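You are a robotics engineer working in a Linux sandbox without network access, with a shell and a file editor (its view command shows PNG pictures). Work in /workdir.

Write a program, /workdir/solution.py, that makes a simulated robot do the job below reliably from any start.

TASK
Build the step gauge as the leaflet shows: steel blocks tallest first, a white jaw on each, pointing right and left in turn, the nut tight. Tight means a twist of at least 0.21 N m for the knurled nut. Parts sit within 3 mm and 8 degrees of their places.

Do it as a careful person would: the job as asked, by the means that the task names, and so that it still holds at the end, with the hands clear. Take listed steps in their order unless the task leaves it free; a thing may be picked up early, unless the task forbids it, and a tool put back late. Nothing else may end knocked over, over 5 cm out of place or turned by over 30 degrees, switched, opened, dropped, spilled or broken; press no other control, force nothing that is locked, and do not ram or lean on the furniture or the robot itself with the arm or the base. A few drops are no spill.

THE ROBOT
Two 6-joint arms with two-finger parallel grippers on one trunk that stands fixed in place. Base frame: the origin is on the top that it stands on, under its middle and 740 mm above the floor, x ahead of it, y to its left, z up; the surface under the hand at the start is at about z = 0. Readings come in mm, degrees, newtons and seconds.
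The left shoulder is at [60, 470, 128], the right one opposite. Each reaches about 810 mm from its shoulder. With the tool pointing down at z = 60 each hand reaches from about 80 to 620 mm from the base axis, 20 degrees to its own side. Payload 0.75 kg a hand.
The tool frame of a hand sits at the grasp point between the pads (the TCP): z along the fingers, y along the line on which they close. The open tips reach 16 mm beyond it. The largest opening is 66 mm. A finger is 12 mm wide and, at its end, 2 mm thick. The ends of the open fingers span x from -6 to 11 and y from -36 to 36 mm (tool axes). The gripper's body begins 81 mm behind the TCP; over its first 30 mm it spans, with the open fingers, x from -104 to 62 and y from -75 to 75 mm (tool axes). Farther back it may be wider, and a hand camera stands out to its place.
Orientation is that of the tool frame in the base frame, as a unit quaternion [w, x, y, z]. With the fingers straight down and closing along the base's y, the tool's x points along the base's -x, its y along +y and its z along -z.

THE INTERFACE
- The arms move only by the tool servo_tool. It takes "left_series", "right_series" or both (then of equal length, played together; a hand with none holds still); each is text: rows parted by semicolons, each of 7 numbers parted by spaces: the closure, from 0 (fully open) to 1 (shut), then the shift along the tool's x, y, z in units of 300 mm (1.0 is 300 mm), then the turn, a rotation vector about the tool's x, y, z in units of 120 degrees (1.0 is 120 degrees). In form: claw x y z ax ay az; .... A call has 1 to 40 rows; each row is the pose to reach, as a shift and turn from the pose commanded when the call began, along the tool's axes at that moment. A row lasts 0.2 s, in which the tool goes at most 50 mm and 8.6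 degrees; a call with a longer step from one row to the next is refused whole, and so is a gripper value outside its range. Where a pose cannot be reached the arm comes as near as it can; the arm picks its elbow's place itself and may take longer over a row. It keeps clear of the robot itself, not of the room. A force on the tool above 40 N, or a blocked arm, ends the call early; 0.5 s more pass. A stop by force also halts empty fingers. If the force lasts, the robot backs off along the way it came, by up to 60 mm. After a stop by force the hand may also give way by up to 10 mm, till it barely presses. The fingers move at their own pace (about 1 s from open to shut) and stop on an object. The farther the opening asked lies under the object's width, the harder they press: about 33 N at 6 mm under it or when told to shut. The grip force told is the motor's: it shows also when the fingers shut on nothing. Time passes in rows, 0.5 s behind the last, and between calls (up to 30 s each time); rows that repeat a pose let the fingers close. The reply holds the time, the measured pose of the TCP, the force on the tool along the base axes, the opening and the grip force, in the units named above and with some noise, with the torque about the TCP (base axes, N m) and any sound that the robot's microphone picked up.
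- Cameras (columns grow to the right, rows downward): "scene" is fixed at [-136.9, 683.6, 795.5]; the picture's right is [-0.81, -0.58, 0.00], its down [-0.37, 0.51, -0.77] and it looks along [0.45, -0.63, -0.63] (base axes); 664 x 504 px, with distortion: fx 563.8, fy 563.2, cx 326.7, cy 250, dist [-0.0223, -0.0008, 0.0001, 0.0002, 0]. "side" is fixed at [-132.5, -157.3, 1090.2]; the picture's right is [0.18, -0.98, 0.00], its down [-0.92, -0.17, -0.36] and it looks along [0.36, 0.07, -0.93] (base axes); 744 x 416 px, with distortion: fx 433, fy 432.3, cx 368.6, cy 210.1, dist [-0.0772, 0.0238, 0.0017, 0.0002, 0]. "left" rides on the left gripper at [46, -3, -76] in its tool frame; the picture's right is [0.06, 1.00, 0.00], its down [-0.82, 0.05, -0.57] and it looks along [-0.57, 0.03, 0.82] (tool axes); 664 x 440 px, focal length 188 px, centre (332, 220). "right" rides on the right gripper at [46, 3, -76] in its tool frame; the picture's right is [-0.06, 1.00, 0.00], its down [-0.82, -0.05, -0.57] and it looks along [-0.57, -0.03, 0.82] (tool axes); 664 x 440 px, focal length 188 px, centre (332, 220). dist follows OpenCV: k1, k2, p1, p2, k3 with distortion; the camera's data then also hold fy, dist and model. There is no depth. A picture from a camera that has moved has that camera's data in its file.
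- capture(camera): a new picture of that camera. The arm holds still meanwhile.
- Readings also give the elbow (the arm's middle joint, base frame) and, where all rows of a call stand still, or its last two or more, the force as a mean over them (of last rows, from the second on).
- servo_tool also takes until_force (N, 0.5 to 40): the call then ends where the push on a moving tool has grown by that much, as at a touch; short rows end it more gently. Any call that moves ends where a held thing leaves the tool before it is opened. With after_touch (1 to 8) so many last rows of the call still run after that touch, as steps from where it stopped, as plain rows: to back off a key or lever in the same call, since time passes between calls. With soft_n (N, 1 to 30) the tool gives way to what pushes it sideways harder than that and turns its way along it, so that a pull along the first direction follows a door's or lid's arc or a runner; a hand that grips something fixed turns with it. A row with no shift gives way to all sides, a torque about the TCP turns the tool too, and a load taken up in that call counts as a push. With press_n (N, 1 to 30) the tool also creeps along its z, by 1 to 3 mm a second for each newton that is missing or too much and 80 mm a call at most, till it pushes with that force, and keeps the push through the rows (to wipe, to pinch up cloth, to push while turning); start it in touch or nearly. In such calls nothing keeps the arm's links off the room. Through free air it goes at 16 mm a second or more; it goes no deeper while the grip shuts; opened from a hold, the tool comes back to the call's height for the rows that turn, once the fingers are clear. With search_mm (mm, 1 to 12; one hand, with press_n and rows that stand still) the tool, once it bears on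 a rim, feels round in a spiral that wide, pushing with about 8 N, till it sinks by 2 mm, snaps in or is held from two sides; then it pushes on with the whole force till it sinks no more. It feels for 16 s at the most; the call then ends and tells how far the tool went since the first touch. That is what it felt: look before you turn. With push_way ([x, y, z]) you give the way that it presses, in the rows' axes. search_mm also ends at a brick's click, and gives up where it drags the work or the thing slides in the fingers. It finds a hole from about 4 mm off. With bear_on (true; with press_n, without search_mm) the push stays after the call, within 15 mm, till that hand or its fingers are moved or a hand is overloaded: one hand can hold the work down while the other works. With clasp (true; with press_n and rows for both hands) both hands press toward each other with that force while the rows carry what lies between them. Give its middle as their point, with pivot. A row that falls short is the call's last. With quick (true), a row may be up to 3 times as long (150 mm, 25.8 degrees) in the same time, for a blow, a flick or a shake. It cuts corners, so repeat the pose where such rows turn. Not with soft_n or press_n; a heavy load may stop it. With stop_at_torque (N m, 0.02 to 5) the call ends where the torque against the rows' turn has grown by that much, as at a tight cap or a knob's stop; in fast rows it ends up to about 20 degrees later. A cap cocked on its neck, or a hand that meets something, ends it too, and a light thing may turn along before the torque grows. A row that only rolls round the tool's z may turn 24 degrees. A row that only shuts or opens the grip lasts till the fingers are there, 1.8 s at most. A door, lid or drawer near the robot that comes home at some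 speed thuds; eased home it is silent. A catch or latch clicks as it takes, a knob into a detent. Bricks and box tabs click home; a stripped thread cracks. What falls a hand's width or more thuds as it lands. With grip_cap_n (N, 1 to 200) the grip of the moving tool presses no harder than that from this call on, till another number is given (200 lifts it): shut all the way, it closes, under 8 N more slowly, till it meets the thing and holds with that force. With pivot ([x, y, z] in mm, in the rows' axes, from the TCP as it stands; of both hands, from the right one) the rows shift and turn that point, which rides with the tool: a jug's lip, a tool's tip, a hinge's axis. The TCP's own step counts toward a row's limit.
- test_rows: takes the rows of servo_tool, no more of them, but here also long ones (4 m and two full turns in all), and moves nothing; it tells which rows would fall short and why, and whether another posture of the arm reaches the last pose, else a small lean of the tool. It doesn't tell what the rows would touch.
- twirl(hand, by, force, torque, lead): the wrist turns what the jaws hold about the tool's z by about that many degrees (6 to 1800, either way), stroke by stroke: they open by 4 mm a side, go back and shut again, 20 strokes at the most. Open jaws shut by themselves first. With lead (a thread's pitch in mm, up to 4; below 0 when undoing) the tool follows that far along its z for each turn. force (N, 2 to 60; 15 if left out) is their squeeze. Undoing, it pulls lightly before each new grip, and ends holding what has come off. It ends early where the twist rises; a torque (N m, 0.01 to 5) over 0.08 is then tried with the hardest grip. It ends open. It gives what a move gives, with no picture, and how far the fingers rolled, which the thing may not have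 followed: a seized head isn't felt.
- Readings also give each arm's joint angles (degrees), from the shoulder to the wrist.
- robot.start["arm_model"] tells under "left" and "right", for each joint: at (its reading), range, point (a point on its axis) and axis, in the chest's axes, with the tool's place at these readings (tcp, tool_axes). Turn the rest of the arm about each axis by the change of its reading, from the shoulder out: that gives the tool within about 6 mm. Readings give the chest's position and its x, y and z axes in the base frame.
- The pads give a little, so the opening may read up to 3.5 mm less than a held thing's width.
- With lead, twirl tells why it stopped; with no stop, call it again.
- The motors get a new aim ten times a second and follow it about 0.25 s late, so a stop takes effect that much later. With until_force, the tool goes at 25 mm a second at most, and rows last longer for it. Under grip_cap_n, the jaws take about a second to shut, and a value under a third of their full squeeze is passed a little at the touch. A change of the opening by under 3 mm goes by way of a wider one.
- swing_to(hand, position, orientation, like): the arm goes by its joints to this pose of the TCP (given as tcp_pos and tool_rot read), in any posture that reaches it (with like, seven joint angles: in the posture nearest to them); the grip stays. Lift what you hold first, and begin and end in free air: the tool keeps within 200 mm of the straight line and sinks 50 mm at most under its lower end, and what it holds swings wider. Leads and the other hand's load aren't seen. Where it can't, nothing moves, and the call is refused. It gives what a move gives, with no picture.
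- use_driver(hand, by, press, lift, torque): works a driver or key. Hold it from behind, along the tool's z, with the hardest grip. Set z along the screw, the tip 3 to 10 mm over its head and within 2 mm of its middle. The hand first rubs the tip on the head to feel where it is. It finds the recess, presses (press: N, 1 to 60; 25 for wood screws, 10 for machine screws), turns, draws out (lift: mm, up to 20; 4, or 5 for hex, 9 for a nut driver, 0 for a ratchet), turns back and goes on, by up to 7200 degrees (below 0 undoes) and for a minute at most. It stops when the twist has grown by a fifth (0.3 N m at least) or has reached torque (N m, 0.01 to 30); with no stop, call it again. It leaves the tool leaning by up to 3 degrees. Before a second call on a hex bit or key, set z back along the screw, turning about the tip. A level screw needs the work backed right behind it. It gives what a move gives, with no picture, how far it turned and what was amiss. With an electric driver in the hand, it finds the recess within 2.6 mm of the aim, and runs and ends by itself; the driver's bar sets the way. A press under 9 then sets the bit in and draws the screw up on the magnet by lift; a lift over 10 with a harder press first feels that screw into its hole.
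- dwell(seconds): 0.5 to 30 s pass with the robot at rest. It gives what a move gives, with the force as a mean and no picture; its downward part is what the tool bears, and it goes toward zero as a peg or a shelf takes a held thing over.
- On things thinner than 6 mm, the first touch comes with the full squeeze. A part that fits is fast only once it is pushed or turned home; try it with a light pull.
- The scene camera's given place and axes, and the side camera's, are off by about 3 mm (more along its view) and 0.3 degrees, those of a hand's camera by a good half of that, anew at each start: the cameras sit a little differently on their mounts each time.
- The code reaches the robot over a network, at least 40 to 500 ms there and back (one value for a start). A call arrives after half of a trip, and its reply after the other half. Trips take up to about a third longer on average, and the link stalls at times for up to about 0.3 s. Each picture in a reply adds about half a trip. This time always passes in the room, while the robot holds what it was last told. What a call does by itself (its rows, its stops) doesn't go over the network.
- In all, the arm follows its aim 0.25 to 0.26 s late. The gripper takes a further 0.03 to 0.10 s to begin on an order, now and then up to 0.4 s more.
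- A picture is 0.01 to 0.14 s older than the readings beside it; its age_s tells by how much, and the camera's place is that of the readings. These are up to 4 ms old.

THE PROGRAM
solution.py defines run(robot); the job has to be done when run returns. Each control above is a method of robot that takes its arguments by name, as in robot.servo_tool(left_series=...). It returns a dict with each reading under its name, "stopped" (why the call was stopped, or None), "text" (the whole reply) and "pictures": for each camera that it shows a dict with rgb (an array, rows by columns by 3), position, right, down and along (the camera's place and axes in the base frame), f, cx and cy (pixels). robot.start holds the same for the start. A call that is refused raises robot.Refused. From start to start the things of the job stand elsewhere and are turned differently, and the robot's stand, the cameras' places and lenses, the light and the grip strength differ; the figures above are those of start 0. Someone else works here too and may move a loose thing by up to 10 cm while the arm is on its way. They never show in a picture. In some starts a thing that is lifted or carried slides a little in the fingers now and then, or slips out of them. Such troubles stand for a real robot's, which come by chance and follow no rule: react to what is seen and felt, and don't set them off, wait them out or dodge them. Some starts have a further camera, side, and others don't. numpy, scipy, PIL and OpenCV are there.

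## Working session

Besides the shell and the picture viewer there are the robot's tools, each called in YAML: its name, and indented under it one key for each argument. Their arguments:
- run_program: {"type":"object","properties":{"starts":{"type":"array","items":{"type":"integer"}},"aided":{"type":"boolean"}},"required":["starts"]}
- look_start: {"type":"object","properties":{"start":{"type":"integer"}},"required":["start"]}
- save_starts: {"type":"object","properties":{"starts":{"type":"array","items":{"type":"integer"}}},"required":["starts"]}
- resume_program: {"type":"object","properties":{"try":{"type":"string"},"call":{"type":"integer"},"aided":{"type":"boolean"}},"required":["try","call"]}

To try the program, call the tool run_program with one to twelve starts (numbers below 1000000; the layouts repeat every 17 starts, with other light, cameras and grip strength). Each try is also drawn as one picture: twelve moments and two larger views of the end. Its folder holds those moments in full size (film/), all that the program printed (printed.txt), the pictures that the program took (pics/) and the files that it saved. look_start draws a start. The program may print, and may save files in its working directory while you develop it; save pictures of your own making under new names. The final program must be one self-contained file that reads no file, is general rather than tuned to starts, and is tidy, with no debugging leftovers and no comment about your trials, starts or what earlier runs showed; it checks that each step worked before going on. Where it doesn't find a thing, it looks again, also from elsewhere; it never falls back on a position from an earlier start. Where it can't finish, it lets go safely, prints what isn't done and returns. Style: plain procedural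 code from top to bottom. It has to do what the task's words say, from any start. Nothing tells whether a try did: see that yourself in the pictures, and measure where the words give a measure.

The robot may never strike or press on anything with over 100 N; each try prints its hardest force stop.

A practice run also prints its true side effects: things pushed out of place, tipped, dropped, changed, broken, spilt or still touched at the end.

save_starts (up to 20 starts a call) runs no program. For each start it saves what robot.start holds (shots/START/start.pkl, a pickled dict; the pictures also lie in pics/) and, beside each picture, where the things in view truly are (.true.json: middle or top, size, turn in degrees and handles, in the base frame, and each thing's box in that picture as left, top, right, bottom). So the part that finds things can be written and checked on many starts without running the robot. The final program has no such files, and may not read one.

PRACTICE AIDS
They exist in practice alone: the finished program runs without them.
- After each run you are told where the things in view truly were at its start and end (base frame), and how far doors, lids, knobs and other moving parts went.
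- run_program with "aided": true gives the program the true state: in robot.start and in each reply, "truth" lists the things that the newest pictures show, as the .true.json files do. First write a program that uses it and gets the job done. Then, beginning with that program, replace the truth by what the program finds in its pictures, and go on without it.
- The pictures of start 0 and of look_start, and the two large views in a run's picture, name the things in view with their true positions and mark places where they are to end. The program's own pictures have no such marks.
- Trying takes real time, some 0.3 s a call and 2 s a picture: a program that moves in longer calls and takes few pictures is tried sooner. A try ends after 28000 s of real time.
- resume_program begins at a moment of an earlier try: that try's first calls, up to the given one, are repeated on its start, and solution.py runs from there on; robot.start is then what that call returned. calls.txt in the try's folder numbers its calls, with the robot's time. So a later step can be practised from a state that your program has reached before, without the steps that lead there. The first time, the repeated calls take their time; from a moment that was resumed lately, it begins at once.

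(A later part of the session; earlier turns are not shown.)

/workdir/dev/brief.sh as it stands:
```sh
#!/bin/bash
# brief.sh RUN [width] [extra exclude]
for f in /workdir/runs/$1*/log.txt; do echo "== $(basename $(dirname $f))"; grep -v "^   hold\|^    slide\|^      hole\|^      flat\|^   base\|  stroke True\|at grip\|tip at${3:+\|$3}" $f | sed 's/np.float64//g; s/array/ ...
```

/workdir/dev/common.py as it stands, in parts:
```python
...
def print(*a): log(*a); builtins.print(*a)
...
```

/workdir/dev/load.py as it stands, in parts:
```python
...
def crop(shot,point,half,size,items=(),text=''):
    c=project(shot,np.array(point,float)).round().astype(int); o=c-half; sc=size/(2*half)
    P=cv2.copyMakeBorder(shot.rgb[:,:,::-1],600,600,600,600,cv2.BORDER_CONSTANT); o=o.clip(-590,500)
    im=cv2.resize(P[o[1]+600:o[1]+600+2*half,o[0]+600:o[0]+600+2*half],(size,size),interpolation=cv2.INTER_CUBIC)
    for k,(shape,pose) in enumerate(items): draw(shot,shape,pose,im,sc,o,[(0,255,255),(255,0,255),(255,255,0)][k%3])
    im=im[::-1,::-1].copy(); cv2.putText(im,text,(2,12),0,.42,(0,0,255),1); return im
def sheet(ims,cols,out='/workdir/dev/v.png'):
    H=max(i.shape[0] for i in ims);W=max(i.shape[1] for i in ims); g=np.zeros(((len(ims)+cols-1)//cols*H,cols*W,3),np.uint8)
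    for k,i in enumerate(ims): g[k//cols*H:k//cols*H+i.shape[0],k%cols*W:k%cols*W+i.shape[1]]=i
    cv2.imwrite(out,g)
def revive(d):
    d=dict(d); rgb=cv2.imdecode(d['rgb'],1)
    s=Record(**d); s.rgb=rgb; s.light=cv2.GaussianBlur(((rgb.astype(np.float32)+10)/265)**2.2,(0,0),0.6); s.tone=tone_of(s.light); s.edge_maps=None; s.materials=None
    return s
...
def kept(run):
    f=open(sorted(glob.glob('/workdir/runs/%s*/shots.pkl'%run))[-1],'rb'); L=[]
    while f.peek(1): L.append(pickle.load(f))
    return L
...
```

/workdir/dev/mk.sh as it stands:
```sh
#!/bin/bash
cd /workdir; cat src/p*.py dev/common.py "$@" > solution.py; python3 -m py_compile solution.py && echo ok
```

```bash
cd /workdir && dev/mk.sh && cp solution.py dev/full_047.py && python3 dev/plan1.py 6 3 | cut -c1-250
```

```text
ok
6 30 l30/1d0:49 | ja r42/1d0:9 | 24 l18/1d0:17 | ja r10/1d0:37 | 18 l18/1d0:14 | ja r42/1d0:10 | 12 l18/1d0:13 | ja r0/0d0:35 | nu r0/1d0:7 18s
3 30 l30/1d0:16 | ja r32/1d0:21 | 24 l30/1d0:13 | ja l0/1d0:50 | 18 l18/1d0:9 | ja r32/1d0:15 | 12 l18/1d0:8 | ja l0/1d0:36 | nu r0/1 l0/1d0:7 15s
```

run_program:
  starts: [112,113,114,115,116,117,118,125,122,123]

```text
start 112: the program ran to its end; ended at 2042 s after 859 calls; force stops 1, the hardest at 48 N; side effects: none; picture: runs/047_start112/film.png
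truly, at the start (base frame, mm): step gauge base middle [236.0, -27.0, 78.0], turned 71.0 degrees; thirty millimetre block middle [433.0, 166.0, 15.0], turned -156.0 degrees; ceramic jaw middle [194.0, -156.0, 17.0], turned -65.0 degrees; twenty-four millimetre block middle [250.0, 204.0, 24.0], turned -162.0 degrees; ceramic jaw middle [291.0, -315.0, 5.0], turned -22.0 degrees; eighteen millimetre block middle [437.0, 272.0, 9.0], turned -83.0 degrees; ceramic jaw middle [309.0, -204.0, 21.0], turned -93.0 degrees; twelve millimetre block middle [395.0, 76.0, 6.0], turned -126.0 degrees; ceramic jaw middle [387.0, -269.0, 13.0], turned 124.0 degrees; knurled nut middle [284.0, -402.0, 9.0], turned 166.0 degrees; block board middle [243.0, 165.0, 6.0], turned -77.0 degrees; jaw board middle [284.0, -203.0, 8.0], turned -93.0 degrees
truly, at the end (base frame, mm): step gauge base middle [236.0, -28.0, 78.0], turned 71.0 degrees; thirty millimetre block middle [236.0, -27.0, 37.0], turned 161.0 degrees; ceramic jaw middle [243.0, -7.0, 57.0], turned 70.0 degrees; twenty-four millimetre block middle [236.0, -28.0, 74.0], turned -110.0 degrees; ceramic jaw middle [243.0, -7.0, 119.0], turned 69.0 degrees; eighteen millimetre block middle [236.0, -27.0, 105.0], turned -21.0 degrees; ceramic jaw middle [228.0, -48.0, 91.0], turned -111.0 degrees; twelve millimetre block middle [236.0, -28.0, 130.0], turned -21.0 degrees; ceramic jaw middle [228.0, -48.0, 141.0], turned -113.0 degrees; knurled nut middle [236.0, -28.0, 155.0], turned 149.0 degrees; jaw board middle [285.0, -203.0, 8.0], turned -93.0 degrees; block board middle [243.0, 165.0, 6.0], turned -77.0 degrees
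Trying again: the jaw is not where it was.
Trying again: the fingers did not get the jaw.
The step gauge is built; the wrist felt 0.36 N m at the nut.

start 113: the program ran to its end; ended at 3248 s after 1281 calls; force stops 0; side effects: none; picture: runs/047_start113/film.png
truly, at the start (base frame, mm): step gauge base middle [217.0, 40.0, 78.0], turned 54.0 degrees; thirty millimetre block middle [485.0, 253.0, 12.0], turned -140.0 degrees; ceramic jaw middle [212.0, -155.0, 5.0], turned -42.0 degrees; twenty-four millimetre block middle [245.0, 310.0, 12.0], turned 24.0 degrees; ceramic jaw middle [313.0, -234.0, 13.0], turned -122.0 degrees; eighteen millimetre block middle [466.0, 351.0, 15.0], turned 92.0 degrees; ceramic jaw middle [424.0, -214.0, 15.0], turned 162.0 degrees; twelve millimetre block middle [301.0, 205.0, 6.0], turned 75.0 degrees; ceramic jaw middle [448.0, -82.0, 5.0], turned -27.0 degrees; knurled nut middle [341.0, -319.0, 9.0], turned 150.0 degrees; jaw board middle [359.0, -170.0, 8.0], turned -85.0 degrees; step gauge leaflet middle [627.0, 39.0, 133.0], turned -90.0 degrees; block board middle [381.0, 349.0, 6.0], turned -78.0 degrees
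truly, at the end (base frame, mm): step gauge base middle [217.0, 40.0, 78.0], turned 54.0 degrees; thirty millimetre block middle [217.0, 40.0, 37.0], turned 54.0 degrees; ceramic jaw middle [204.0, 23.0, 91.0], turned -127.0 degrees; twenty-four millimetre block middle [217.0, 40.0, 74.0], turned -37.0 degrees; ceramic jaw middle [231.0, 57.0, 119.0], turned 52.0 degrees; eighteen millimetre block middle [217.0, 40.0, 105.0], turned -127.0 degrees; ceramic jaw middle [230.0, 57.0, 57.0], turned 53.0 degrees; twelve millimetre block middle [217.0, 40.0, 130.0], turned -38.0 degrees; ceramic jaw middle [204.0, 23.0, 141.0], turned -128.0 degrees; knurled nut middle [217.0, 40.0, 155.0], turned 75.0 degrees; block board middle [381.0, 349.0, 6.0], turned -78.0 degrees; jaw board middle [359.0, -170.0, 8.0], turned -85.0 degrees
Trying again: the 30 mm block is not where it was.
Trying again: the right arm was stopped on its way.
Trying again: the jaw has left the fingers.
Trying again: the jaw is not on the rod.
Trying again: no grip is found that brings the jaw to the rod.
Trying again: no grip is found that brings the jaw to the rod.
Trying again: the views of the base do not agree.
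Trying again: the jaw is not where it was.
Trying again: the fingers did not get the jaw.
Trying again: the fingers did not get the nut.
The step gauge is built; the wrist felt 0.35 N m at the nut.

start 114: the program ran to its end; ended at 1730 s after 757 calls; force stops 0; side effects: none; picture: runs/047_start114/film.png
truly, at the start (base frame, mm): step gauge base middle [186.0, -9.0, 78.0], turned 95.0 degrees; thirty millimetre block middle [263.0, 239.0, 27.0], turned -3.0 degrees; ceramic jaw middle [102.0, -146.0, 5.0], turned 130.0 degrees; twenty-four millimetre block middle [161.0, 331.0, 12.0], turned 100.0 degrees; ceramic jaw middle [195.0, -234.0, 20.0], turned 103.0 degrees; eighteen millimetre block middle [321.0, 288.0, 9.0], turned -86.0 degrees; ceramic jaw middle [298.0, -227.0, 21.0], turned -94.0 degrees; twelve millimetre block middle [249.0, 156.0, 18.0], turned 35.0 degrees; ceramic jaw middle [341.0, -109.0, 5.0], turned -129.0 degrees; knurled nut middle [112.0, -331.0, 9.0], turned 98.0 degrees; jaw board middle [273.0, -225.0, 8.0], turned -94.0 degrees; step gauge leaflet middle [506.0, -101.0, 133.0], turned -92.0 degrees; block board middle [249.0, 193.0, 6.0], turned -83.0 degrees
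truly, at the end (base frame, mm): step gauge base middle [187.0, -8.0, 78.0], turned 95.0 degrees; thirty millimetre block middle [186.0, -8.0, 37.0], turned -86.0 degrees; ceramic jaw middle [185.0, 13.0, 119.0], turned 94.0 degrees; twenty-four millimetre block middle [187.0, -9.0, 74.0], turned 94.0 degrees; ceramic jaw middle [185.0, 13.0, 57.0], turned 94.0 degrees; eighteen millimetre block middle [187.0, -8.0, 105.0], turned -176.0 degrees; ceramic jaw middle [188.0, -30.0, 91.0], turned -86.0 degrees; twelve millimetre block middle [187.0, -8.0, 130.0], turned 4.0 degrees; ceramic jaw middle [188.0, -30.0, 141.0], turned -87.0 degrees; knurled nut middle [187.0, -8.0, 155.0], turned 170.0 degrees; jaw board middle [273.0, -224.0, 8.0], turned -95.0 degrees; block board middle [249.0, 193.0, 6.0], turned -83.0 degrees
Trying again: the base is not to be seen.
The step gauge is built; the wrist felt 0.34 N m at the nut.

start 115: the program ran to its end; ended at 2053 s after 838 calls; force stops 0; side effects: none; picture: runs/047_start115/film.png
truly, at the start (base frame, mm): step gauge base middle [330.0, 92.0, 78.0], turned 11.0 degrees; thirty millimetre block middle [353.0, 221.0, 15.0], turned 37.0 degrees; ceramic jaw middle [240.0, -248.0, 5.0], turned -95.0 degrees; twenty-four millimetre block middle [292.0, 385.0, 24.0], turned 5.0 degrees; ceramic jaw middle [154.0, -37.0, 19.0], turned -12.0 degrees; eighteen millimetre block middle [326.0, 246.0, 12.0], turned -7.0 degrees; ceramic jaw middle [228.0, -30.0, 20.0], turned 93.0 degrees; twelve millimetre block middle [125.0, 98.0, 6.0], turned -152.0 degrees; ceramic jaw middle [311.0, -104.0, 9.0], turned 53.0 degrees; knurled nut middle [363.0, -225.0, 9.0], turned 114.0 degrees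; step gauge leaflet middle [555.0, 49.0, 133.0], turned -93.0 degrees; jaw board middle [199.0, -48.0, 8.0], turned -86.0 degrees; block board middle [336.0, 344.0, 6.0], turned -108.0 degrees
truly, at the end (base frame, mm): step gauge base middle [330.0, 92.0, 78.0], turned 11.0 degrees; thirty millimetre block middle [331.0, 92.0, 37.0], turned 102.0 degrees; ceramic jaw middle [352.0, 95.0, 119.0], turned 9.0 degrees; twenty-four millimetre block middle [330.0, 92.0, 74.0], turned 10.0 degrees; ceramic jaw middle [309.0, 88.0, 91.0], turned -170.0 degrees; eighteen millimetre block middle [331.0, 92.0, 105.0], turned 10.0 degrees; ceramic jaw middle [352.0, 96.0, 57.0], turned 10.0 degrees; twelve millimetre block middle [331.0, 92.0, 130.0], turned 100.0 degrees; ceramic jaw middle [309.0, 88.0, 141.0], turned -170.0 degrees; knurled nut middle [330.0, 92.0, 155.0], turned 78.0 degrees; block board middle [336.0, 344.0, 6.0], turned -108.0 degrees
Trying again: the fingers did not get the jaw.
The step gauge is built; the wrist felt 0.33 N m at the nut.

start 116: the program ran to its end; ended at 2866 s after 1043 calls; force stops 0; side effects: none; picture: runs/047_start116/film.png
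truly, at the start (base frame, mm): step gauge base middle [254.0, 108.0, 78.0], turned 90.0 degrees; thirty millimetre block middle [408.0, 170.0, 15.0], turned -127.0 degrees; ceramic jaw middle [224.0, -87.0, 5.0], turned -41.0 degrees; twenty-four millimetre block middle [330.0, 303.0, 24.0], turned 86.0 degrees; ceramic jaw middle [325.0, -180.0, 21.0], turned -90.0 degrees; eighteen millimetre block middle [409.0, 299.0, 21.0], turned 166.0 degrees; ceramic jaw middle [380.0, -84.0, 5.0], turned 99.0 degrees; twelve millimetre block middle [332.0, 93.0, 6.0], turned 51.0 degrees; ceramic jaw middle [444.0, -146.0, 19.0], turned 171.0 degrees; knurled nut middle [261.0, -283.0, 9.0], turned 165.0 degrees; jaw board middle [350.0, -180.0, 8.0], turned -90.0 degrees; block board middle [384.0, 296.0, 6.0], turned -79.0 degrees; step gauge leaflet middle [647.0, 45.0, 133.0], turned -79.0 degrees
truly, at the end (base frame, mm): step gauge base middle [254.0, 108.0, 78.0], turned 90.0 degrees; thirty millimetre block middle [253.0, 108.0, 37.0], turned -1.0 degrees; ceramic jaw middle [254.0, 129.0, 119.0], turned 88.0 degrees; twenty-four millimetre block middle [254.0, 107.0, 74.0], turned 179.0 degrees; ceramic jaw middle [253.0, 86.0, 91.0], turned -92.0 degrees; ceramic jaw middle [254.0, 130.0, 57.0], turned 89.0 degrees; twelve millimetre block middle [254.0, 108.0, 130.0], turned -2.0 degrees; ceramic jaw middle [253.0, 86.0, 141.0], turned -93.0 degrees; knurled nut middle [254.0, 108.0, 155.0], turned 47.0 degrees; block board middle [384.0, 296.0, 6.0], turned -79.0 degrees; jaw board middle [350.0, -180.0, 8.0], turned -90.0 degrees
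Trying again: no grip is found that brings the jaw to the rod.
Trying again: no grip is found that brings the jaw to the rod.
Trying again: no grip is found that brings the jaw to the rod.
Trying again: no grip is found that brings the jaw to the rod.
The step gauge is built; the wrist felt 0.34 N m at the nut.

start 117: the program ran to its end; ended at 1695 s after 754 calls; force stops 0; side effects: none; picture: runs/047_start117/film.png
truly, at the start (base frame, mm): step gauge base middle [338.0, -53.0, 78.0], turned 39.0 degrees; thirty millimetre block middle [283.0, 182.0, 27.0], turned -159.0 degrees; ceramic jaw middle [227.0, -284.0, 9.0], turned 52.0 degrees; twenty-four millimetre block middle [350.0, 320.0, 12.0], turned -148.0 degrees; ceramic jaw middle [296.0, -153.0, 5.0], turned 180.0 degrees; eighteen millimetre block middle [401.0, 350.0, 9.0], turned -44.0 degrees; ceramic jaw middle [382.0, -263.0, 21.0], turned -74.0 degrees; twelve millimetre block middle [228.0, 244.0, 18.0], turned -161.0 degrees; ceramic jaw middle [424.0, -220.0, 21.0], turned -82.0 degrees; knurled nut middle [251.0, -403.0, 9.0], turned -102.0 degrees; jaw board middle [358.0, -270.0, 8.0], turned -74.0 degrees; block board middle [255.0, 205.0, 6.0], turned -93.0 degrees
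truly, at the end (base frame, mm): step gauge base middle [338.0, -53.0, 78.0], turned 39.0 degrees; thirty millimetre block middle [338.0, -54.0, 37.0], turned -141.0 degrees; ceramic jaw middle [355.0, -40.0, 119.0], turned 38.0 degrees; twenty-four millimetre block middle [338.0, -54.0, 74.0], turned -141.0 degrees; ceramic jaw middle [320.0, -66.0, 141.0], turned -145.0 degrees; eighteen millimetre block middle [338.0, -53.0, 105.0], turned 129.0 degrees; ceramic jaw middle [355.0, -40.0, 57.0], turned 38.0 degrees; twelve millimetre block middle [338.0, -53.0, 130.0], turned 37.0 degrees; ceramic jaw middle [320.0, -67.0, 91.0], turned -141.0 degrees; knurled nut middle [338.0, -53.0, 155.0], turned -47.0 degrees; jaw board middle [361.0, -269.0, 8.0], turned -74.0 degrees; block board middle [254.0, 204.0, 6.0], turned -94.0 degrees
The step gauge is built; the wrist felt 0.33 N m at the nut.

start 118: the program ran to its end; ended at 1764 s after 683 calls; force stops 0; side effects: none; picture: runs/047_start118/film.png
truly, at the start (base frame, mm): step gauge base middle [132.0, 44.0, 78.0], turned -101.0 degrees; thirty millimetre block middle [249.0, 210.0, 27.0], turned -76.0 degrees; ceramic jaw middle [48.0, -189.0, 5.0], turned 114.0 degrees; twenty-four millimetre block middle [74.0, 318.0, 12.0], turned -114.0 degrees; ceramic jaw middle [152.0, -260.0, 5.0], turned 177.0 degrees; eighteen millimetre block middle [213.0, 304.0, 21.0], turned 110.0 degrees; ceramic jaw middle [178.0, -99.0, 10.0], turned 75.0 degrees; twelve millimetre block middle [-30.0, 158.0, 6.0], turned -15.0 degrees; ceramic jaw middle [250.0, -74.0, 5.0], turned 162.0 degrees; knurled nut middle [197.0, -314.0, 9.0], turned -127.0 degrees; jaw board middle [201.0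, -173.0, 8.0], turned -89.0 degrees; block board middle [206.0, 231.0, 6.0], turned -70.0 degrees; step gauge leaflet middle [481.0, -21.0, 133.0], turned -78.0 degrees
truly, at the end (base frame, mm): step gauge base middle [132.0, 44.0, 78.0], turned -101.0 degrees; thirty millimetre block middle [132.0, 44.0, 37.0], turned 78.0 degrees; ceramic jaw middle [136.0, 66.0, 141.0], turned 77.0 degrees; twenty-four millimetre block middle [132.0, 44.0, 74.0], turned 79.0 degrees; ceramic jaw middle [128.0, 23.0, 119.0], turned -101.0 degrees; eighteen millimetre block middle [132.0, 44.0, 105.0], turned -101.0 degrees; ceramic jaw middle [137.0, 65.0, 91.0], turned 78.0 degrees; twelve millimetre block middle [132.0, 44.0, 130.0], turned -11.0 degrees; ceramic jaw middle [128.0, 23.0, 57.0], turned -101.0 degrees; knurled nut middle [132.0, 44.0, 155.0], turned 167.0 degrees; block board middle [206.0, 231.0, 6.0], turned -70.0 degrees; jaw board middle [201.0, -173.0, 8.0], turned -89.0 degrees
The step gauge is built; the wrist felt 0.33 N m at the nut.

start 125: the program ran to its end; ended at 1737 s after 721 calls; force stops 0; side effects: none; picture: runs/047_start125/film.png
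truly, at the start (base frame, mm): step gauge base middle [211.0, -17.0, 78.0], turned -59.0 degrees; thirty millimetre block middle [315.0, 135.0, 15.0], turned 133.0 degrees; ceramic jaw middle [271.0, -231.0, 17.0], turned 161.0 degrees; twenty-four millimetre block middle [151.0, 203.0, 24.0], turned -131.0 degrees; ceramic jaw middle [349.0, -149.0, 5.0], turned 155.0 degrees; eighteen millimetre block middle [410.0, 318.0, 9.0], turned 114.0 degrees; ceramic jaw middle [409.0, -264.0, 20.0], turned -50.0 degrees; twelve millimetre block middle [213.0, 202.0, 18.0], turned 155.0 degrees; ceramic jaw middle [444.0, -141.0, 5.0], turned 174.0 degrees; knurled nut middle [113.0, -157.0, 9.0], turned -87.0 degrees; block board middle [223.0, 184.0, 6.0], turned -58.0 degrees; jaw board middle [350.0, -230.0, 8.0], turned -90.0 degrees; step gauge leaflet middle [611.0, 12.0, 133.0], turned -96.0 degrees
truly, at the end (base frame, mm): step gauge base middle [211.0, -17.0, 78.0], turned -59.0 degrees; thirty millimetre block middle [211.0, -18.0, 37.0], turned -149.0 degrees; ceramic jaw middle [201.0, 2.0, 141.0], turned 118.0 degrees; twenty-four millimetre block middle [211.0, -17.0, 74.0], turned -150.0 degrees; ceramic jaw middle [223.0, -36.0, 57.0], turned -58.0 degrees; eighteen millimetre block middle [211.0, -17.0, 105.0], turned 30.0 degrees; ceramic jaw middle [200.0, 2.0, 91.0], turned 120.0 degrees; twelve millimetre block middle [211.0, -17.0, 130.0], turned 120.0 degrees; ceramic jaw middle [222.0, -36.0, 119.0], turned -60.0 degrees; knurled nut middle [211.0, -17.0, 155.0], turned 41.0 degrees; jaw board middle [350.0, -231.0, 8.0], turned -90.0 degrees; block board middle [223.0, 184.0, 6.0], turned -57.0 degrees
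Trying again: the 18 mm block is not where it was.
The step gauge is built; the wrist felt 0.34 N m at the nut.

start 122: the program ran to its end; ended at 1845 s after 735 calls; force stops 0; side effects: none; picture: runs/047_start122/film.png
truly, at the start (base frame, mm): step gauge base middle [112.0, 134.0, 78.0], turned -97.0 degrees; thirty millimetre block middle [365.0, 212.0, 15.0], turned 91.0 degrees; ceramic jaw middle [205.0, -49.0, 15.0], turned 93.0 degrees; twenty-four millimetre block middle [315.0, 371.0, 24.0], turned -66.0 degrees; ceramic jaw middle [295.0, -23.0, 16.0], turned -120.0 degrees; eighteen millimetre block middle [322.0, 316.0, 21.0], turned -2.0 degrees; ceramic jaw middle [325.0, -152.0, 9.0], turned -27.0 degrees; twelve millimetre block middle [421.0, 234.0, 6.0], turned 120.0 degrees; ceramic jaw middle [376.0, -30.0, 14.0], turned -144.0 degrees; knurled nut middle [203.0, -276.0, 9.0], turned -39.0 degrees; jaw board middle [309.0, -72.0, 8.0], turned -101.0 degrees; block board middle [334.0, 364.0, 6.0], turned -117.0 degrees; step gauge leaflet middle [621.0, 65.0, 133.0], turned -80.0 degrees
truly, at the end (base frame, mm): step gauge base middle [113.0, 133.0, 78.0], turned -97.0 degrees; thirty millimetre block middle [113.0, 133.0, 37.0], turned 84.0 degrees; ceramic jaw middle [116.0, 155.0, 141.0], turned 82.0 degrees; twenty-four millimetre block middle [113.0, 133.0, 74.0], turned 84.0 degrees; ceramic jaw middle [110.0, 111.0, 57.0], turned -97.0 degrees; eighteen millimetre block middle [113.0, 133.0, 105.0], turned -98.0 degrees; ceramic jaw middle [110.0, 112.0, 119.0], turned -98.0 degrees; twelve millimetre block middle [113.0, 133.0, 130.0], turned 82.0 degrees; ceramic jaw middle [116.0, 154.0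, 91.0], turned 82.0 degrees; knurled nut middle [113.0, 133.0, 155.0], turned -56.0 degrees; block board middle [334.0, 364.0, 6.0], turned -117.0 degrees
The step gauge is built; the wrist felt 0.36 N m at the nut.

start 123: the program ran to its end; ended at 2141 s after 883 calls; force stops 0; side effects: none; picture: runs/047_start123/film.png
truly, at the start (base frame, mm): step gauge base middle [151.0, 50.0, 78.0], turned 45.0 degrees; thirty millimetre block middle [321.0, 170.0, 15.0], turned -81.0 degrees; ceramic jaw middle [248.0, -251.0, 15.0], turned 83.0 degrees; twenty-four millimetre block middle [159.0, 262.0, 12.0], turned 152.0 degrees; ceramic jaw middle [261.0, -82.0, 5.0], turned 144.0 degrees; eighteen millimetre block middle [330.0, 368.0, 12.0], turned 167.0 degrees; ceramic jaw middle [357.0, -193.0, 21.0], turned -85.0 degrees; twelve millimetre block middle [282.0, 59.0, 6.0], turned 127.0 degrees; ceramic jaw middle [384.0, -74.0, 5.0], turned 47.0 degrees; knurled nut middle [370.0, -322.0, 9.0], turned 89.0 degrees; jaw board middle [332.0, -195.0, 8.0], turned -85.0 degrees; step gauge leaflet middle [577.0, -48.0, 133.0], turned -90.0 degrees; block board middle [291.0, 275.0, 6.0], turned -106.0 degrees
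truly, at the end (base frame, mm): step gauge base middle [151.0, 50.0, 78.0], turned 45.0 degrees; thirty millimetre block middle [151.0, 50.0, 37.0], turned -45.0 degrees; ceramic jaw middle [167.0, 65.0, 119.0], turned 43.0 degrees; twenty-four millimetre block middle [151.0, 49.0, 74.0], turned -136.0 degrees; ceramic jaw middle [167.0, 64.0, 57.0], turned 43.0 degrees; eighteen millimetre block middle [152.0, 50.0, 105.0], turned -136.0 degrees; ceramic jaw middle [136.0, 35.0, 91.0], turned -136.0 degrees; twelve millimetre block middle [151.0, 49.0, 130.0], turned 133.0 degrees; ceramic jaw middle [135.0, 35.0, 141.0], turned -139.0 degrees; knurled nut middle [151.0, 50.0, 155.0], turned -107.0 degrees; block board middle [291.0, 274.0, 6.0], turned -107.0 degrees; jaw board middle [332.0, -195.0, 8.0], turned -85.0 degrees
The step gauge is built; the wrist felt 0.31 N m at the nut.
```

```bash
cd /workdir; dev/brief.sh 047_start116 170 "aim\|depth\|unjam\|J6\|nut 0\|signs\|down" | head -90
```

```text
== 047_start116
leaflet 0.73 [654. 33.] [655. 32.] -78
base 1.32 [264, 144] [0.63 0.61 0.56 0.61 0.76 0.81]
cal [0.84 0.82 0.79 0.86 0.82 0.85 0.83 0.84 0.84 0.87]
 miss [1.8 1.4 0.6 2. 1.5 2.3 1. 1.6 1.6 2.7] moved [-2.37 20.69] [1. 0.1 -0.1 0.5 2.9 1.4] [0.1 -0.4 0.6 1.3 -1.7 -0.7]
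leaflet 0.87 [648. 57.] [645. 60.] -78
jaw board 1.65 0.76
block board 1.89 0.83
 patch 0.98 [444. -141.] [('jaw', 119, (0.85))] (([445., -142., 19.]), 173, 37)
 nut [(103, (0.8), 0), (54, (0.6), 180), (21, (0.4), 91), (26, (0.43), 93)]
 patch 0.93 [261. -282.] [('nut', 103, (0.8))] (([263., -281., 9.]), 0, 0)
 patch 0.92 [324. -177.] [('jaw', 116, (0.78))] (([326., -178., 21.]), -89, 1)
 patch 0.89 [378. -81.] [('jaw', 135, (0.88))] (([381., -82., 5.]), 100, 1)
 patch 0.88 [222. -84.] [('jaw', 97, (0.73))] (([224., -86., 6.]), -40, 2)
 patch 0.80 [321. 309.] [('30 ', 31, (0.44)), ('24 ', 63, (0.6)), ('18 ', 36, (0.54)), ('12 ', 24, (0.44))] (([324., 308., 24.]), -4, 2)
 patch 0.79 [402. 306.] [('30 ', 28, (0.47)), ('24 ', 58, (0.61)), ('18 ', 71, (0.68)), ('12 ', 53, (0.65))] (([404., 306., 21.]), 76, 1)
 patch 0.78 [402. 177.] [('30 ', 71, (0.68)), ('24 ', 49, (0.63)), ('18 ', 20, (0.44)), ('12 ', 14, (0.4))] (([405., 178., 15.]), 54, 1)
 patch 0.75 [330. 99.] [('30 ', 2, (0.3)), ('24 ', 14, (0.36)), ('18 ', 24, (0.47)), ('12 ', 62, (0.64))] (([331., 98., 6.]), 53, 1)
PLAN t554 30 mm block [405. 178. 15.] left lean 30 flip 1 cost 18 open 42 drop 0
 sight 0.80 [0.3 -0.6 -0.5] [0.7 -0.7 -0.3]
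PLAN t659 jaw [381. -82. 5.] left lean 32 flip 1 cost 16 open 42 drop 0
 sight 0.71 [2.5 0.6 -1.9] [0.5 0.3 0.5]
PLAN t756 24 mm block [324. 308. 24.] left lean 30 flip 1 cost 13 open 42 drop 0
 sight 0.77 [-0.1 -0.3 0.1] [0.7 0.3 0.9]
PLAN t841 jaw [326. -178. 21.] right lean 42 flip 1 cost 11 open 42 drop 0
 sight 0.91 [-0.1 0.4 0.3] [-0.6 0.5 0.2]
PLAN t984 18 mm block [404. 306. 21.] left lean 18 flip 1 cost 10 open 42 drop 0
 sight 0.80 [0.4 -0.3 -0.3] [0.5 -0.2 0.8]
PLAN t1063 jaw [224. -86. 6.] right lean 32 flip 0 cost 32 open 42 relay [131. 11.]
 sight 0.88 [-0.5 0.5 0.5] [-0.1 -0. -0. ]
PLAN t1100 jaw [150. -0. 5.] left lean 32 flip 1 cost 19 open 42 drop 0
 sight 0.88 [3. 2.2 -0.9] [0.3 0.3 -0.6]
PLAN t1187 12 mm block [331. 98. 6.] left lean 30 flip 1 cost 12 open 42 drop 0
 sight 0.77 [-0. -0.3 -1. ] [-0.2 0.5 0.3]
Trying again: no grip is found that brings the jaw to the rod.
leaflet 0.86 [648. 57.] [645. 60.] -79
base 1.10 [201, 106] [0.6 0.58 0.65 0. 0.58 0.8 ]
cal [0.83 0.83 0.76 0.81 0.85 0.84 0.79 0.83 0.82 0.84]
 miss [1.5 2.5 1.1 1.3 1.4 2. 1.2 1.6 2.2 0.9] moved [0.39 -0.12] [0.9 0. -0.1 0.5 2.8 1.5] [0. -0.5 0.7 1.6 -1.6 -0.9]
leaflet 0.83 [645. 57.] [643. 57.] -79
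jaw board 1.82 0.81
block board 1.92 0.86
 patch 1.00 [441. -141.] [('jaw', 121, (0.86))] (([444., -142., 20.]), 173, 37)
 nut [(102, (0.8), 1), (37, (0.5), 175), (39, (0.49), 88), (50, (0.55), 85)]
 patch 0.89 [261. -282.] [('nut', 102, (0.8))] (([263., -281., 10.]), 0, 1)
Trying again: no grip is found that brings the jaw to the rod.
leaflet 0.81 [645. 57.] [645. 58.] -79
base 1.16 [208, 117] [0.6 0.57 0.22 0.71 0.74 0.77]
cal [0.83 0.84 0.71 0.81 0.84 0.87 0.75 0.8 0.8 0.84]
 miss [1.2 3.1 0.7 1.3 1.5 2.2 2.5 2.8 2.1 1.2] moved [0.19 0.3 ] [0.9 -0. -0. 0.5 2.6 1.4] [0.1 -0.4 0.6 1.5 -1.6 -0.8]
leaflet 0.81 [645. 57.] [644. 57.] -79
jaw board 1.80 0.80
block board 1.91 0.86
 patch 0.98 [441. -141.] [('jaw', 122, (0.87))] (([443., -143., 19.]), 173, 37)
 nut [(95, (0.77), 1), (33, (0.49), 179), (24, (0.43), 90), (31, (0.46), 87)]
 patch 0.93 [261. -282.] [('nut', 95, (0.77))] (([262., -281., 10.]), 0, 1)
Trying again: no grip is found that brings the jaw to the rod.
leaflet 0.73 [645. 54.] [645. 55.] -79
base 1.13 [149, 95] [0.6 0.58 0.62 0.13 0.62 0.68]
cal [0.81 0.84 0.75 0.82 0.84 0.86 0.75 0.8 0.81 0.83]
 miss [1.1 1.1 0.6 1.5 1.3 2.2 0.9 2.6 2.4 1. ] moved [1.97 1.14] [0.8 -0. -0. 0.5 2.7 1.4] [0.1 -0.6 0.9 1.6 -1.7 -0.9]
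leaflet 0.72 [645. 54.] [645. 56.] -78
jaw board 1.81 0.81
block board 1.92 0.84
 nut [(98, (0.79), 1), (35, (0.49), 176), (44, (0.53), 88), (42, (0.52), 88)]
 patch 1.01 [258. -282.] [('nut', 98, (0.79))] (([262., -281., 10.]), 0, 1)
 patch 0.97 [441. -141.] [('jaw', 117, (0.84))] (([443., -143., 20.]), 173, 37)
Trying again: no grip is found that brings the jaw to the rod.
leaflet 0.88 [645. 57.] [642. 56.] -79
base 1.11 [197, 110] [0.6 0.57 0.65 0. 0.58 0.79]
cal [0.81 0.83 0.75 0.79 0.85 0.84 0.76 0.8 0.82 0.83]
 miss [1.3 2.6 0.7 1.5 1.4 1.4 0.9 2.2 2.1 1.1] moved [1.28 0.25] [0.8 -0. -0.1 0.5 2.8 1.5] [0.1 -0.6 0.9 1.6 -1.8 -0.8]
leaflet 0.87 [645. 57.] [642. 56.] -79
jaw board 1.83 0.82
block board 1.93 0.86
 patch 1.00 [441. -141.] [('jaw', 121, (0.86))] (([443., -142., 20.]), 173, 37)
 nut [(101, (0.81), 1), (36, (0.5), 175), (47, (0.54), 86), (34, (0.47), 90)]
 patch 0.87 [261. -282.] [('nut', 101, (0.81))] (([261., -281., 10.]), 0, 1)
PLAN t2351 jaw [443. -142. 20.] right lean 42 flip 1 cost 37 open 31.0 drop 0
 sight 0.87 [0.5 -1.1 -0.1] [0.1 -0. -0.1]
PLAN t2426 nut [261. -281. 10.] right lean 0 flip 1 cost 14 open 44 relay [360. 0.]
 sight 0.75 [-0.4 -0.7 -0.8] [-0.2 0.2 0. ]
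PLAN t2470 nut [360. -0. 9.] left lean 0 flip 1 cost 8 open 44 drop 0
 sight 0.74 [0.4 3.2 -0.3] [-0.1 0.2 0. ]
 pull 0.9 [0.2, 0.8, -14.2]
 hold [4. 0.2 21.3] 26.5
 hold [4.7 0.1 21.1] 26.9
 hold [3.2 -0.1 20.5] 26.4
 hold [3.9 -0. 21.8] 26.5
 hold [4.4 0.3 21.4] 26.8
```

```bash
cd /workdir && dev/brief.sh 047_start113 230 "aim\|depth\|unjam\|J6\|nut 0\|signs\|down" | sed -n '18,100p' | sed "s/('30 '.*('12 ', [-0-9]*, ([0-9.]*))//"
```

```text
 patch 0.75 [300. 204.] [] (([300., 205., 6.]), 73, 2)
PLAN t524 30 mm block [484. 251. 12.] left lean 53 flip 1 cost 51 open 42 relay [360. 30.]
 sight 0.88 [0.1 -0.5 0.3] [0.5 0.4 -0.5]
PLAN t585 30 mm block [360. 30. 15.] right lean 30 flip 1 cost 17 open 42 drop 0
 sight 0.04 [-8.8 5.4 0. ] [-0. 0. -0.7]
Trying again: the 30 mm block is not where it was.
 patch 0.80 [243. 309.] [] (([245., 310., 12.]), 113, 178)
 patch 0.78 [462. 348.] [] (([466., 349., 14.]), 92, 38)
 patch 0.71 [321. 87.] [] (([324., 85., 15.]), 59, 1)
 patch 0.71 [300. 207.] [] (([300., 205., 6.]), 73, 2)
PLAN t836 30 mm block [324. 85. 15.] right lean 30 flip 1 cost 26 open 42 drop 0
 sight 0.78 [0.5 -1.3 0.1] [0.9 0.4 0.4]
PLAN t933 jaw [420. -216. 15.] right lean 32 flip 0 cost 26 open 42 relay [379. 41.]
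 sight 0.87 [-0.6 -0.2 0.4] [0. 0.1 -0.2]
PLAN t971 jaw [360. 30. 5.] left lean 32 flip 1 cost 14 open 42 drop 0
 sight 0.88 [1.2 1.6 -0. ] [0.2 -0.4 -0.7]
PLAN t1067 24 mm block [245. 310. 13.] left lean 18 flip 1 cost 19 open 42 drop 0
 sight 0.85 [-0.9 -1. -2. ] [0.7 -0.7 0.4]
PLAN t1134 jaw [209. -156. 5.] right lean 32 flip 1 cost 13 open 42 drop 0
 sight 0.91 [0.9 -0.3 0.1] [-0.3 0.1 -0.3]
PLAN t1206 18 mm block [466. 349. 15.] left lean 18 flip 1 cost 14 open 42 drop 0
 sight 0.85 [0.4 0.2 -1.2] [0.3 0.7 -0.4]
PLAN t1283 jaw [309. -236. 14.] right lean 22 flip 1 cost 37 open 42 relay [379. 11.]
 sight 0.86 [0.4 -0.6 0.1] [0.5 -0.2 -0.1]
PLAN t1324 jaw [360. -0. 5.] left lean 32 flip 1 cost 14 open 42 drop 0
 sight 0.89 [1.4 3. 0.2] [0.2 -0.5 -0.3]
PLAN t1393 12 mm block [300. 205. 7.] left lean 18 flip 1 cost 14 open 42 drop 0
 sight 0.77 [-0.2 -0.9 -1.3] [-0.1 0.1 1. ]
PLAN t1469 jaw [445. -84. 6.] right lean 32 flip 1 cost 37 open 31.0 drop 0
 sight 0.91 [1.2 0.5 1. ] [-0. 0.1 -0.2]
TEXT 1504.7 ['stopped in row 11 (right hand): the held thing left the tool; the commanded pose is now the measured one']
STOP right 1504.7 stopped in row 11 (right hand): the held thing left the tool; the commanded pose is now the measured one [358.2, 10.6, 147.2] [54. 46. 35. 12. 96. -55.] [-8.1, -11.3, -5.0]
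Trying again: the right arm was stopped on its way.
Trying again: the jaw has left the fingers.
Trying again: the jaw is not on the rod.
 patch 0.89 [408. -33.] [('jaw', 44, (0.49))] (([407., -32., 11.]), -24, 38)
Trying again: no grip is found that brings the jaw to the rod.
leaflet 0.82 [627. 39.] [627. 36.] -90
base 1.16 [233, 209] [0.6 0.46 0.63 0.24 0.74 0.63]
cal [0.75 0.72 0.81 0.74 0.73 0.78 0.85 0.84 0.73 0.74]
 miss [1.7 3.5 2. 3.3 1.9 6.1 1.6 1.4 5.8 3.7] moved [3.22 0.04] [-0.6 -0.2 0.5 1.4 -0.9 -2.3] [-0.7 0.1 0.1 0.3 1. -3.9]
leaflet 0.81 [627. 42.] [626. 41.] -90
jaw board 1.78 0.84
block board 1.95 0.87
 nut [(103, (0.75), 1), (30, (0.46), 179), (6, (0.32), 90), (20, (0.38), 87)]
 patch 0.90 [336. -318.] [('nut', 103, (0.75))] (([338., -321., 8.]), 0, 1)
 patch 0.88 [408. -30.] [('jaw', 45, (0.5))] (([410., -33., 12.]), 156, 38)
Trying again: no grip is found that brings the jaw to the rod.
leaflet 0.84 [627. 45.] [624. 40.] -90
base 1.14 [191, 163] [0.6 0.46 0.6 0.7 0.76 0. ]
cal [0.74 0.72 0.8 0.73 0.74 0.77 0.84 0.83 0.75 0.75]
 miss [1.3 2.2 2.4 3.9 1.7 6.6 1.3 1. 5.5 5.8] moved [1.38 0.51] [-0.6 -0.2 0.6 1.3 -1. -2. ] [-0.6 0. 0. 0.1 1.1 -3.5]
Trying again: the views of the base do not agree.
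leaflet 0.66 [621. 30.] [618. 33.] -92
base 1.01 [255, 202] [0.6 0.6 0.68 0.21 0.73 0.67]
cal [0.74 0.76 0.79 0.74 0.73 0.74 0.85 0.87 0.72 0.75]
 miss [2. 3.9 2. 3.5 1.9 5.3 1.8 1.1 8.4 1.8] moved [0.26 -3.96] [-0.7 -0.3 0.6 1.4 -0.9 -1.9] [-0.3 -0.2 0.2 -0.1 1.1 -3.4]
leaflet 0.86 [627. 36.] [625. 41.] -90
jaw board 1.83 0.87
block board 1.97 0.88
 patch 0.90 [405. -30.] [('jaw', 47, (0.51))] (([410., -33., 12.]), 156, 38)
 nut [(106, (0.83), 0), (30, (0.46), 179), (42, (0.51), 88), (40, (0.51), 87)]
 patch 0.89 [336. -321.] [('nut', 106, (0.83))] (([338., -321., 9.]), 0, 0)
PLAN t2331 jaw [410. -33. 12.] left lean 22 flip 1 cost 53 open 31.0 drop 0
 sight 0.34 [-7.8 -1.1 -2.1] [0.2 0.4 -0.7]
Trying again: the jaw is not where it was.
 patch 0.89 [408. -30.] [('jaw', 41, (0.48))] (([410., -33., 14.]), -24, 38)
PLAN t2465 jaw [410. -33. 14.] left lean 0 flip 0 cost 49 open 31.0 drop 0
 sight 0.56 [-0.6 2.2 -0.9] [-0.1 -0.1 -0.1]
 width 9.0
Trying again: the fingers did not get the jaw.
 patch 0.91 [405. -33.] [('jaw', 99, (0.75))] (([408., -37., 5.]), -26, 2)
PLAN t2616 jaw [408. -37. 6.] right lean 22 flip 1 cost 23 open 42 drop 0
 sight 0.90 [0.6 -0.2 1.1] [-0.2 -0.1 0.1]
PLAN t2697 nut [338. -321. 9.] right lean 0 flip 1 cost 22 open 44 drop 0
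 sight 0.84 [-0.1 0.2 1. ] [0. -0. -0.]
TEXT 2714.7 ['stopped in row 7 (right hand): the held thing left the tool; the commanded pose is now the measured one']
STOP right 2714.7 stopped in row 7 (right hand): the held thing left the tool; the commanded pose is now the measured one [339.9, -317.4, 56.0] [28. 2. 123. 1. 54. 11.] [0.3, 0.2, 1.2]
 width 0.0
Trying again: the fingers did not get the nut.
 nut [(105, (0.83), 0), (55, (0.62), 180), (46, (0.53), 84), (42, (0.51), 89)]
 patch 0.94 [330. -318.] [('nut', 105, (0.83))] (([332., -320., 9.]), 0, 0)
PLAN t2826 nut [332. -320. 9.] right lean 0 flip 1 cost 34 open 44 drop 0
```

```bash
cd /workdir && cat > dev/q113.py <<'E'
exec(open('/workdir/dev/load.py').read())
ims=[]
for run,pref,pt in (('047_start116','close 44',(444,-142,18)),('047_start113','close 408 -3',(408,-33,10))):
    L=kept(run); sel=[(k,l,d) for k,(l,d,it) in enumerate(L) if l.startswith(pref)]
    print([(k,l) for k,l,d in sel])
    for k,l,d in sel[:3] if '113' in run else sel[3:6]:
        ims.append(crop(revive(d),pt,75,450,text='%d %s'%(k,l)))
sheet(ims,3)
E
python3 dev/q113.py
```

```text
[(12, 'close 444 -141'), (13, 'close 444 -141'), (14, 'close 444 -141'), (82, 'close 441 -141'), (83, 'close 441 -141'), (84, 'close 441 -141'), (100, 'close 441 -141'), (101, 'close 441 -141'), (102, 'close 441 -141'), (121, 'close 441 -141'), (122, 'close 441 -141'), (123, 'close 441 -141'), (136, 'close 441 -141'), (137, 'close 441 -141'), (138, 'close 441 -141')]
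[(87, 'close 408 -33'), (88, 'close 408 -33'), (89, 'close 408 -33'), (105, 'close 408 -30'), (106, 'close 408 -30'), (107, 'close 408 -30'), (127, 'close 408 -30'), (128, 'close 408 -30'), (129, 'close 408 -30')]
```

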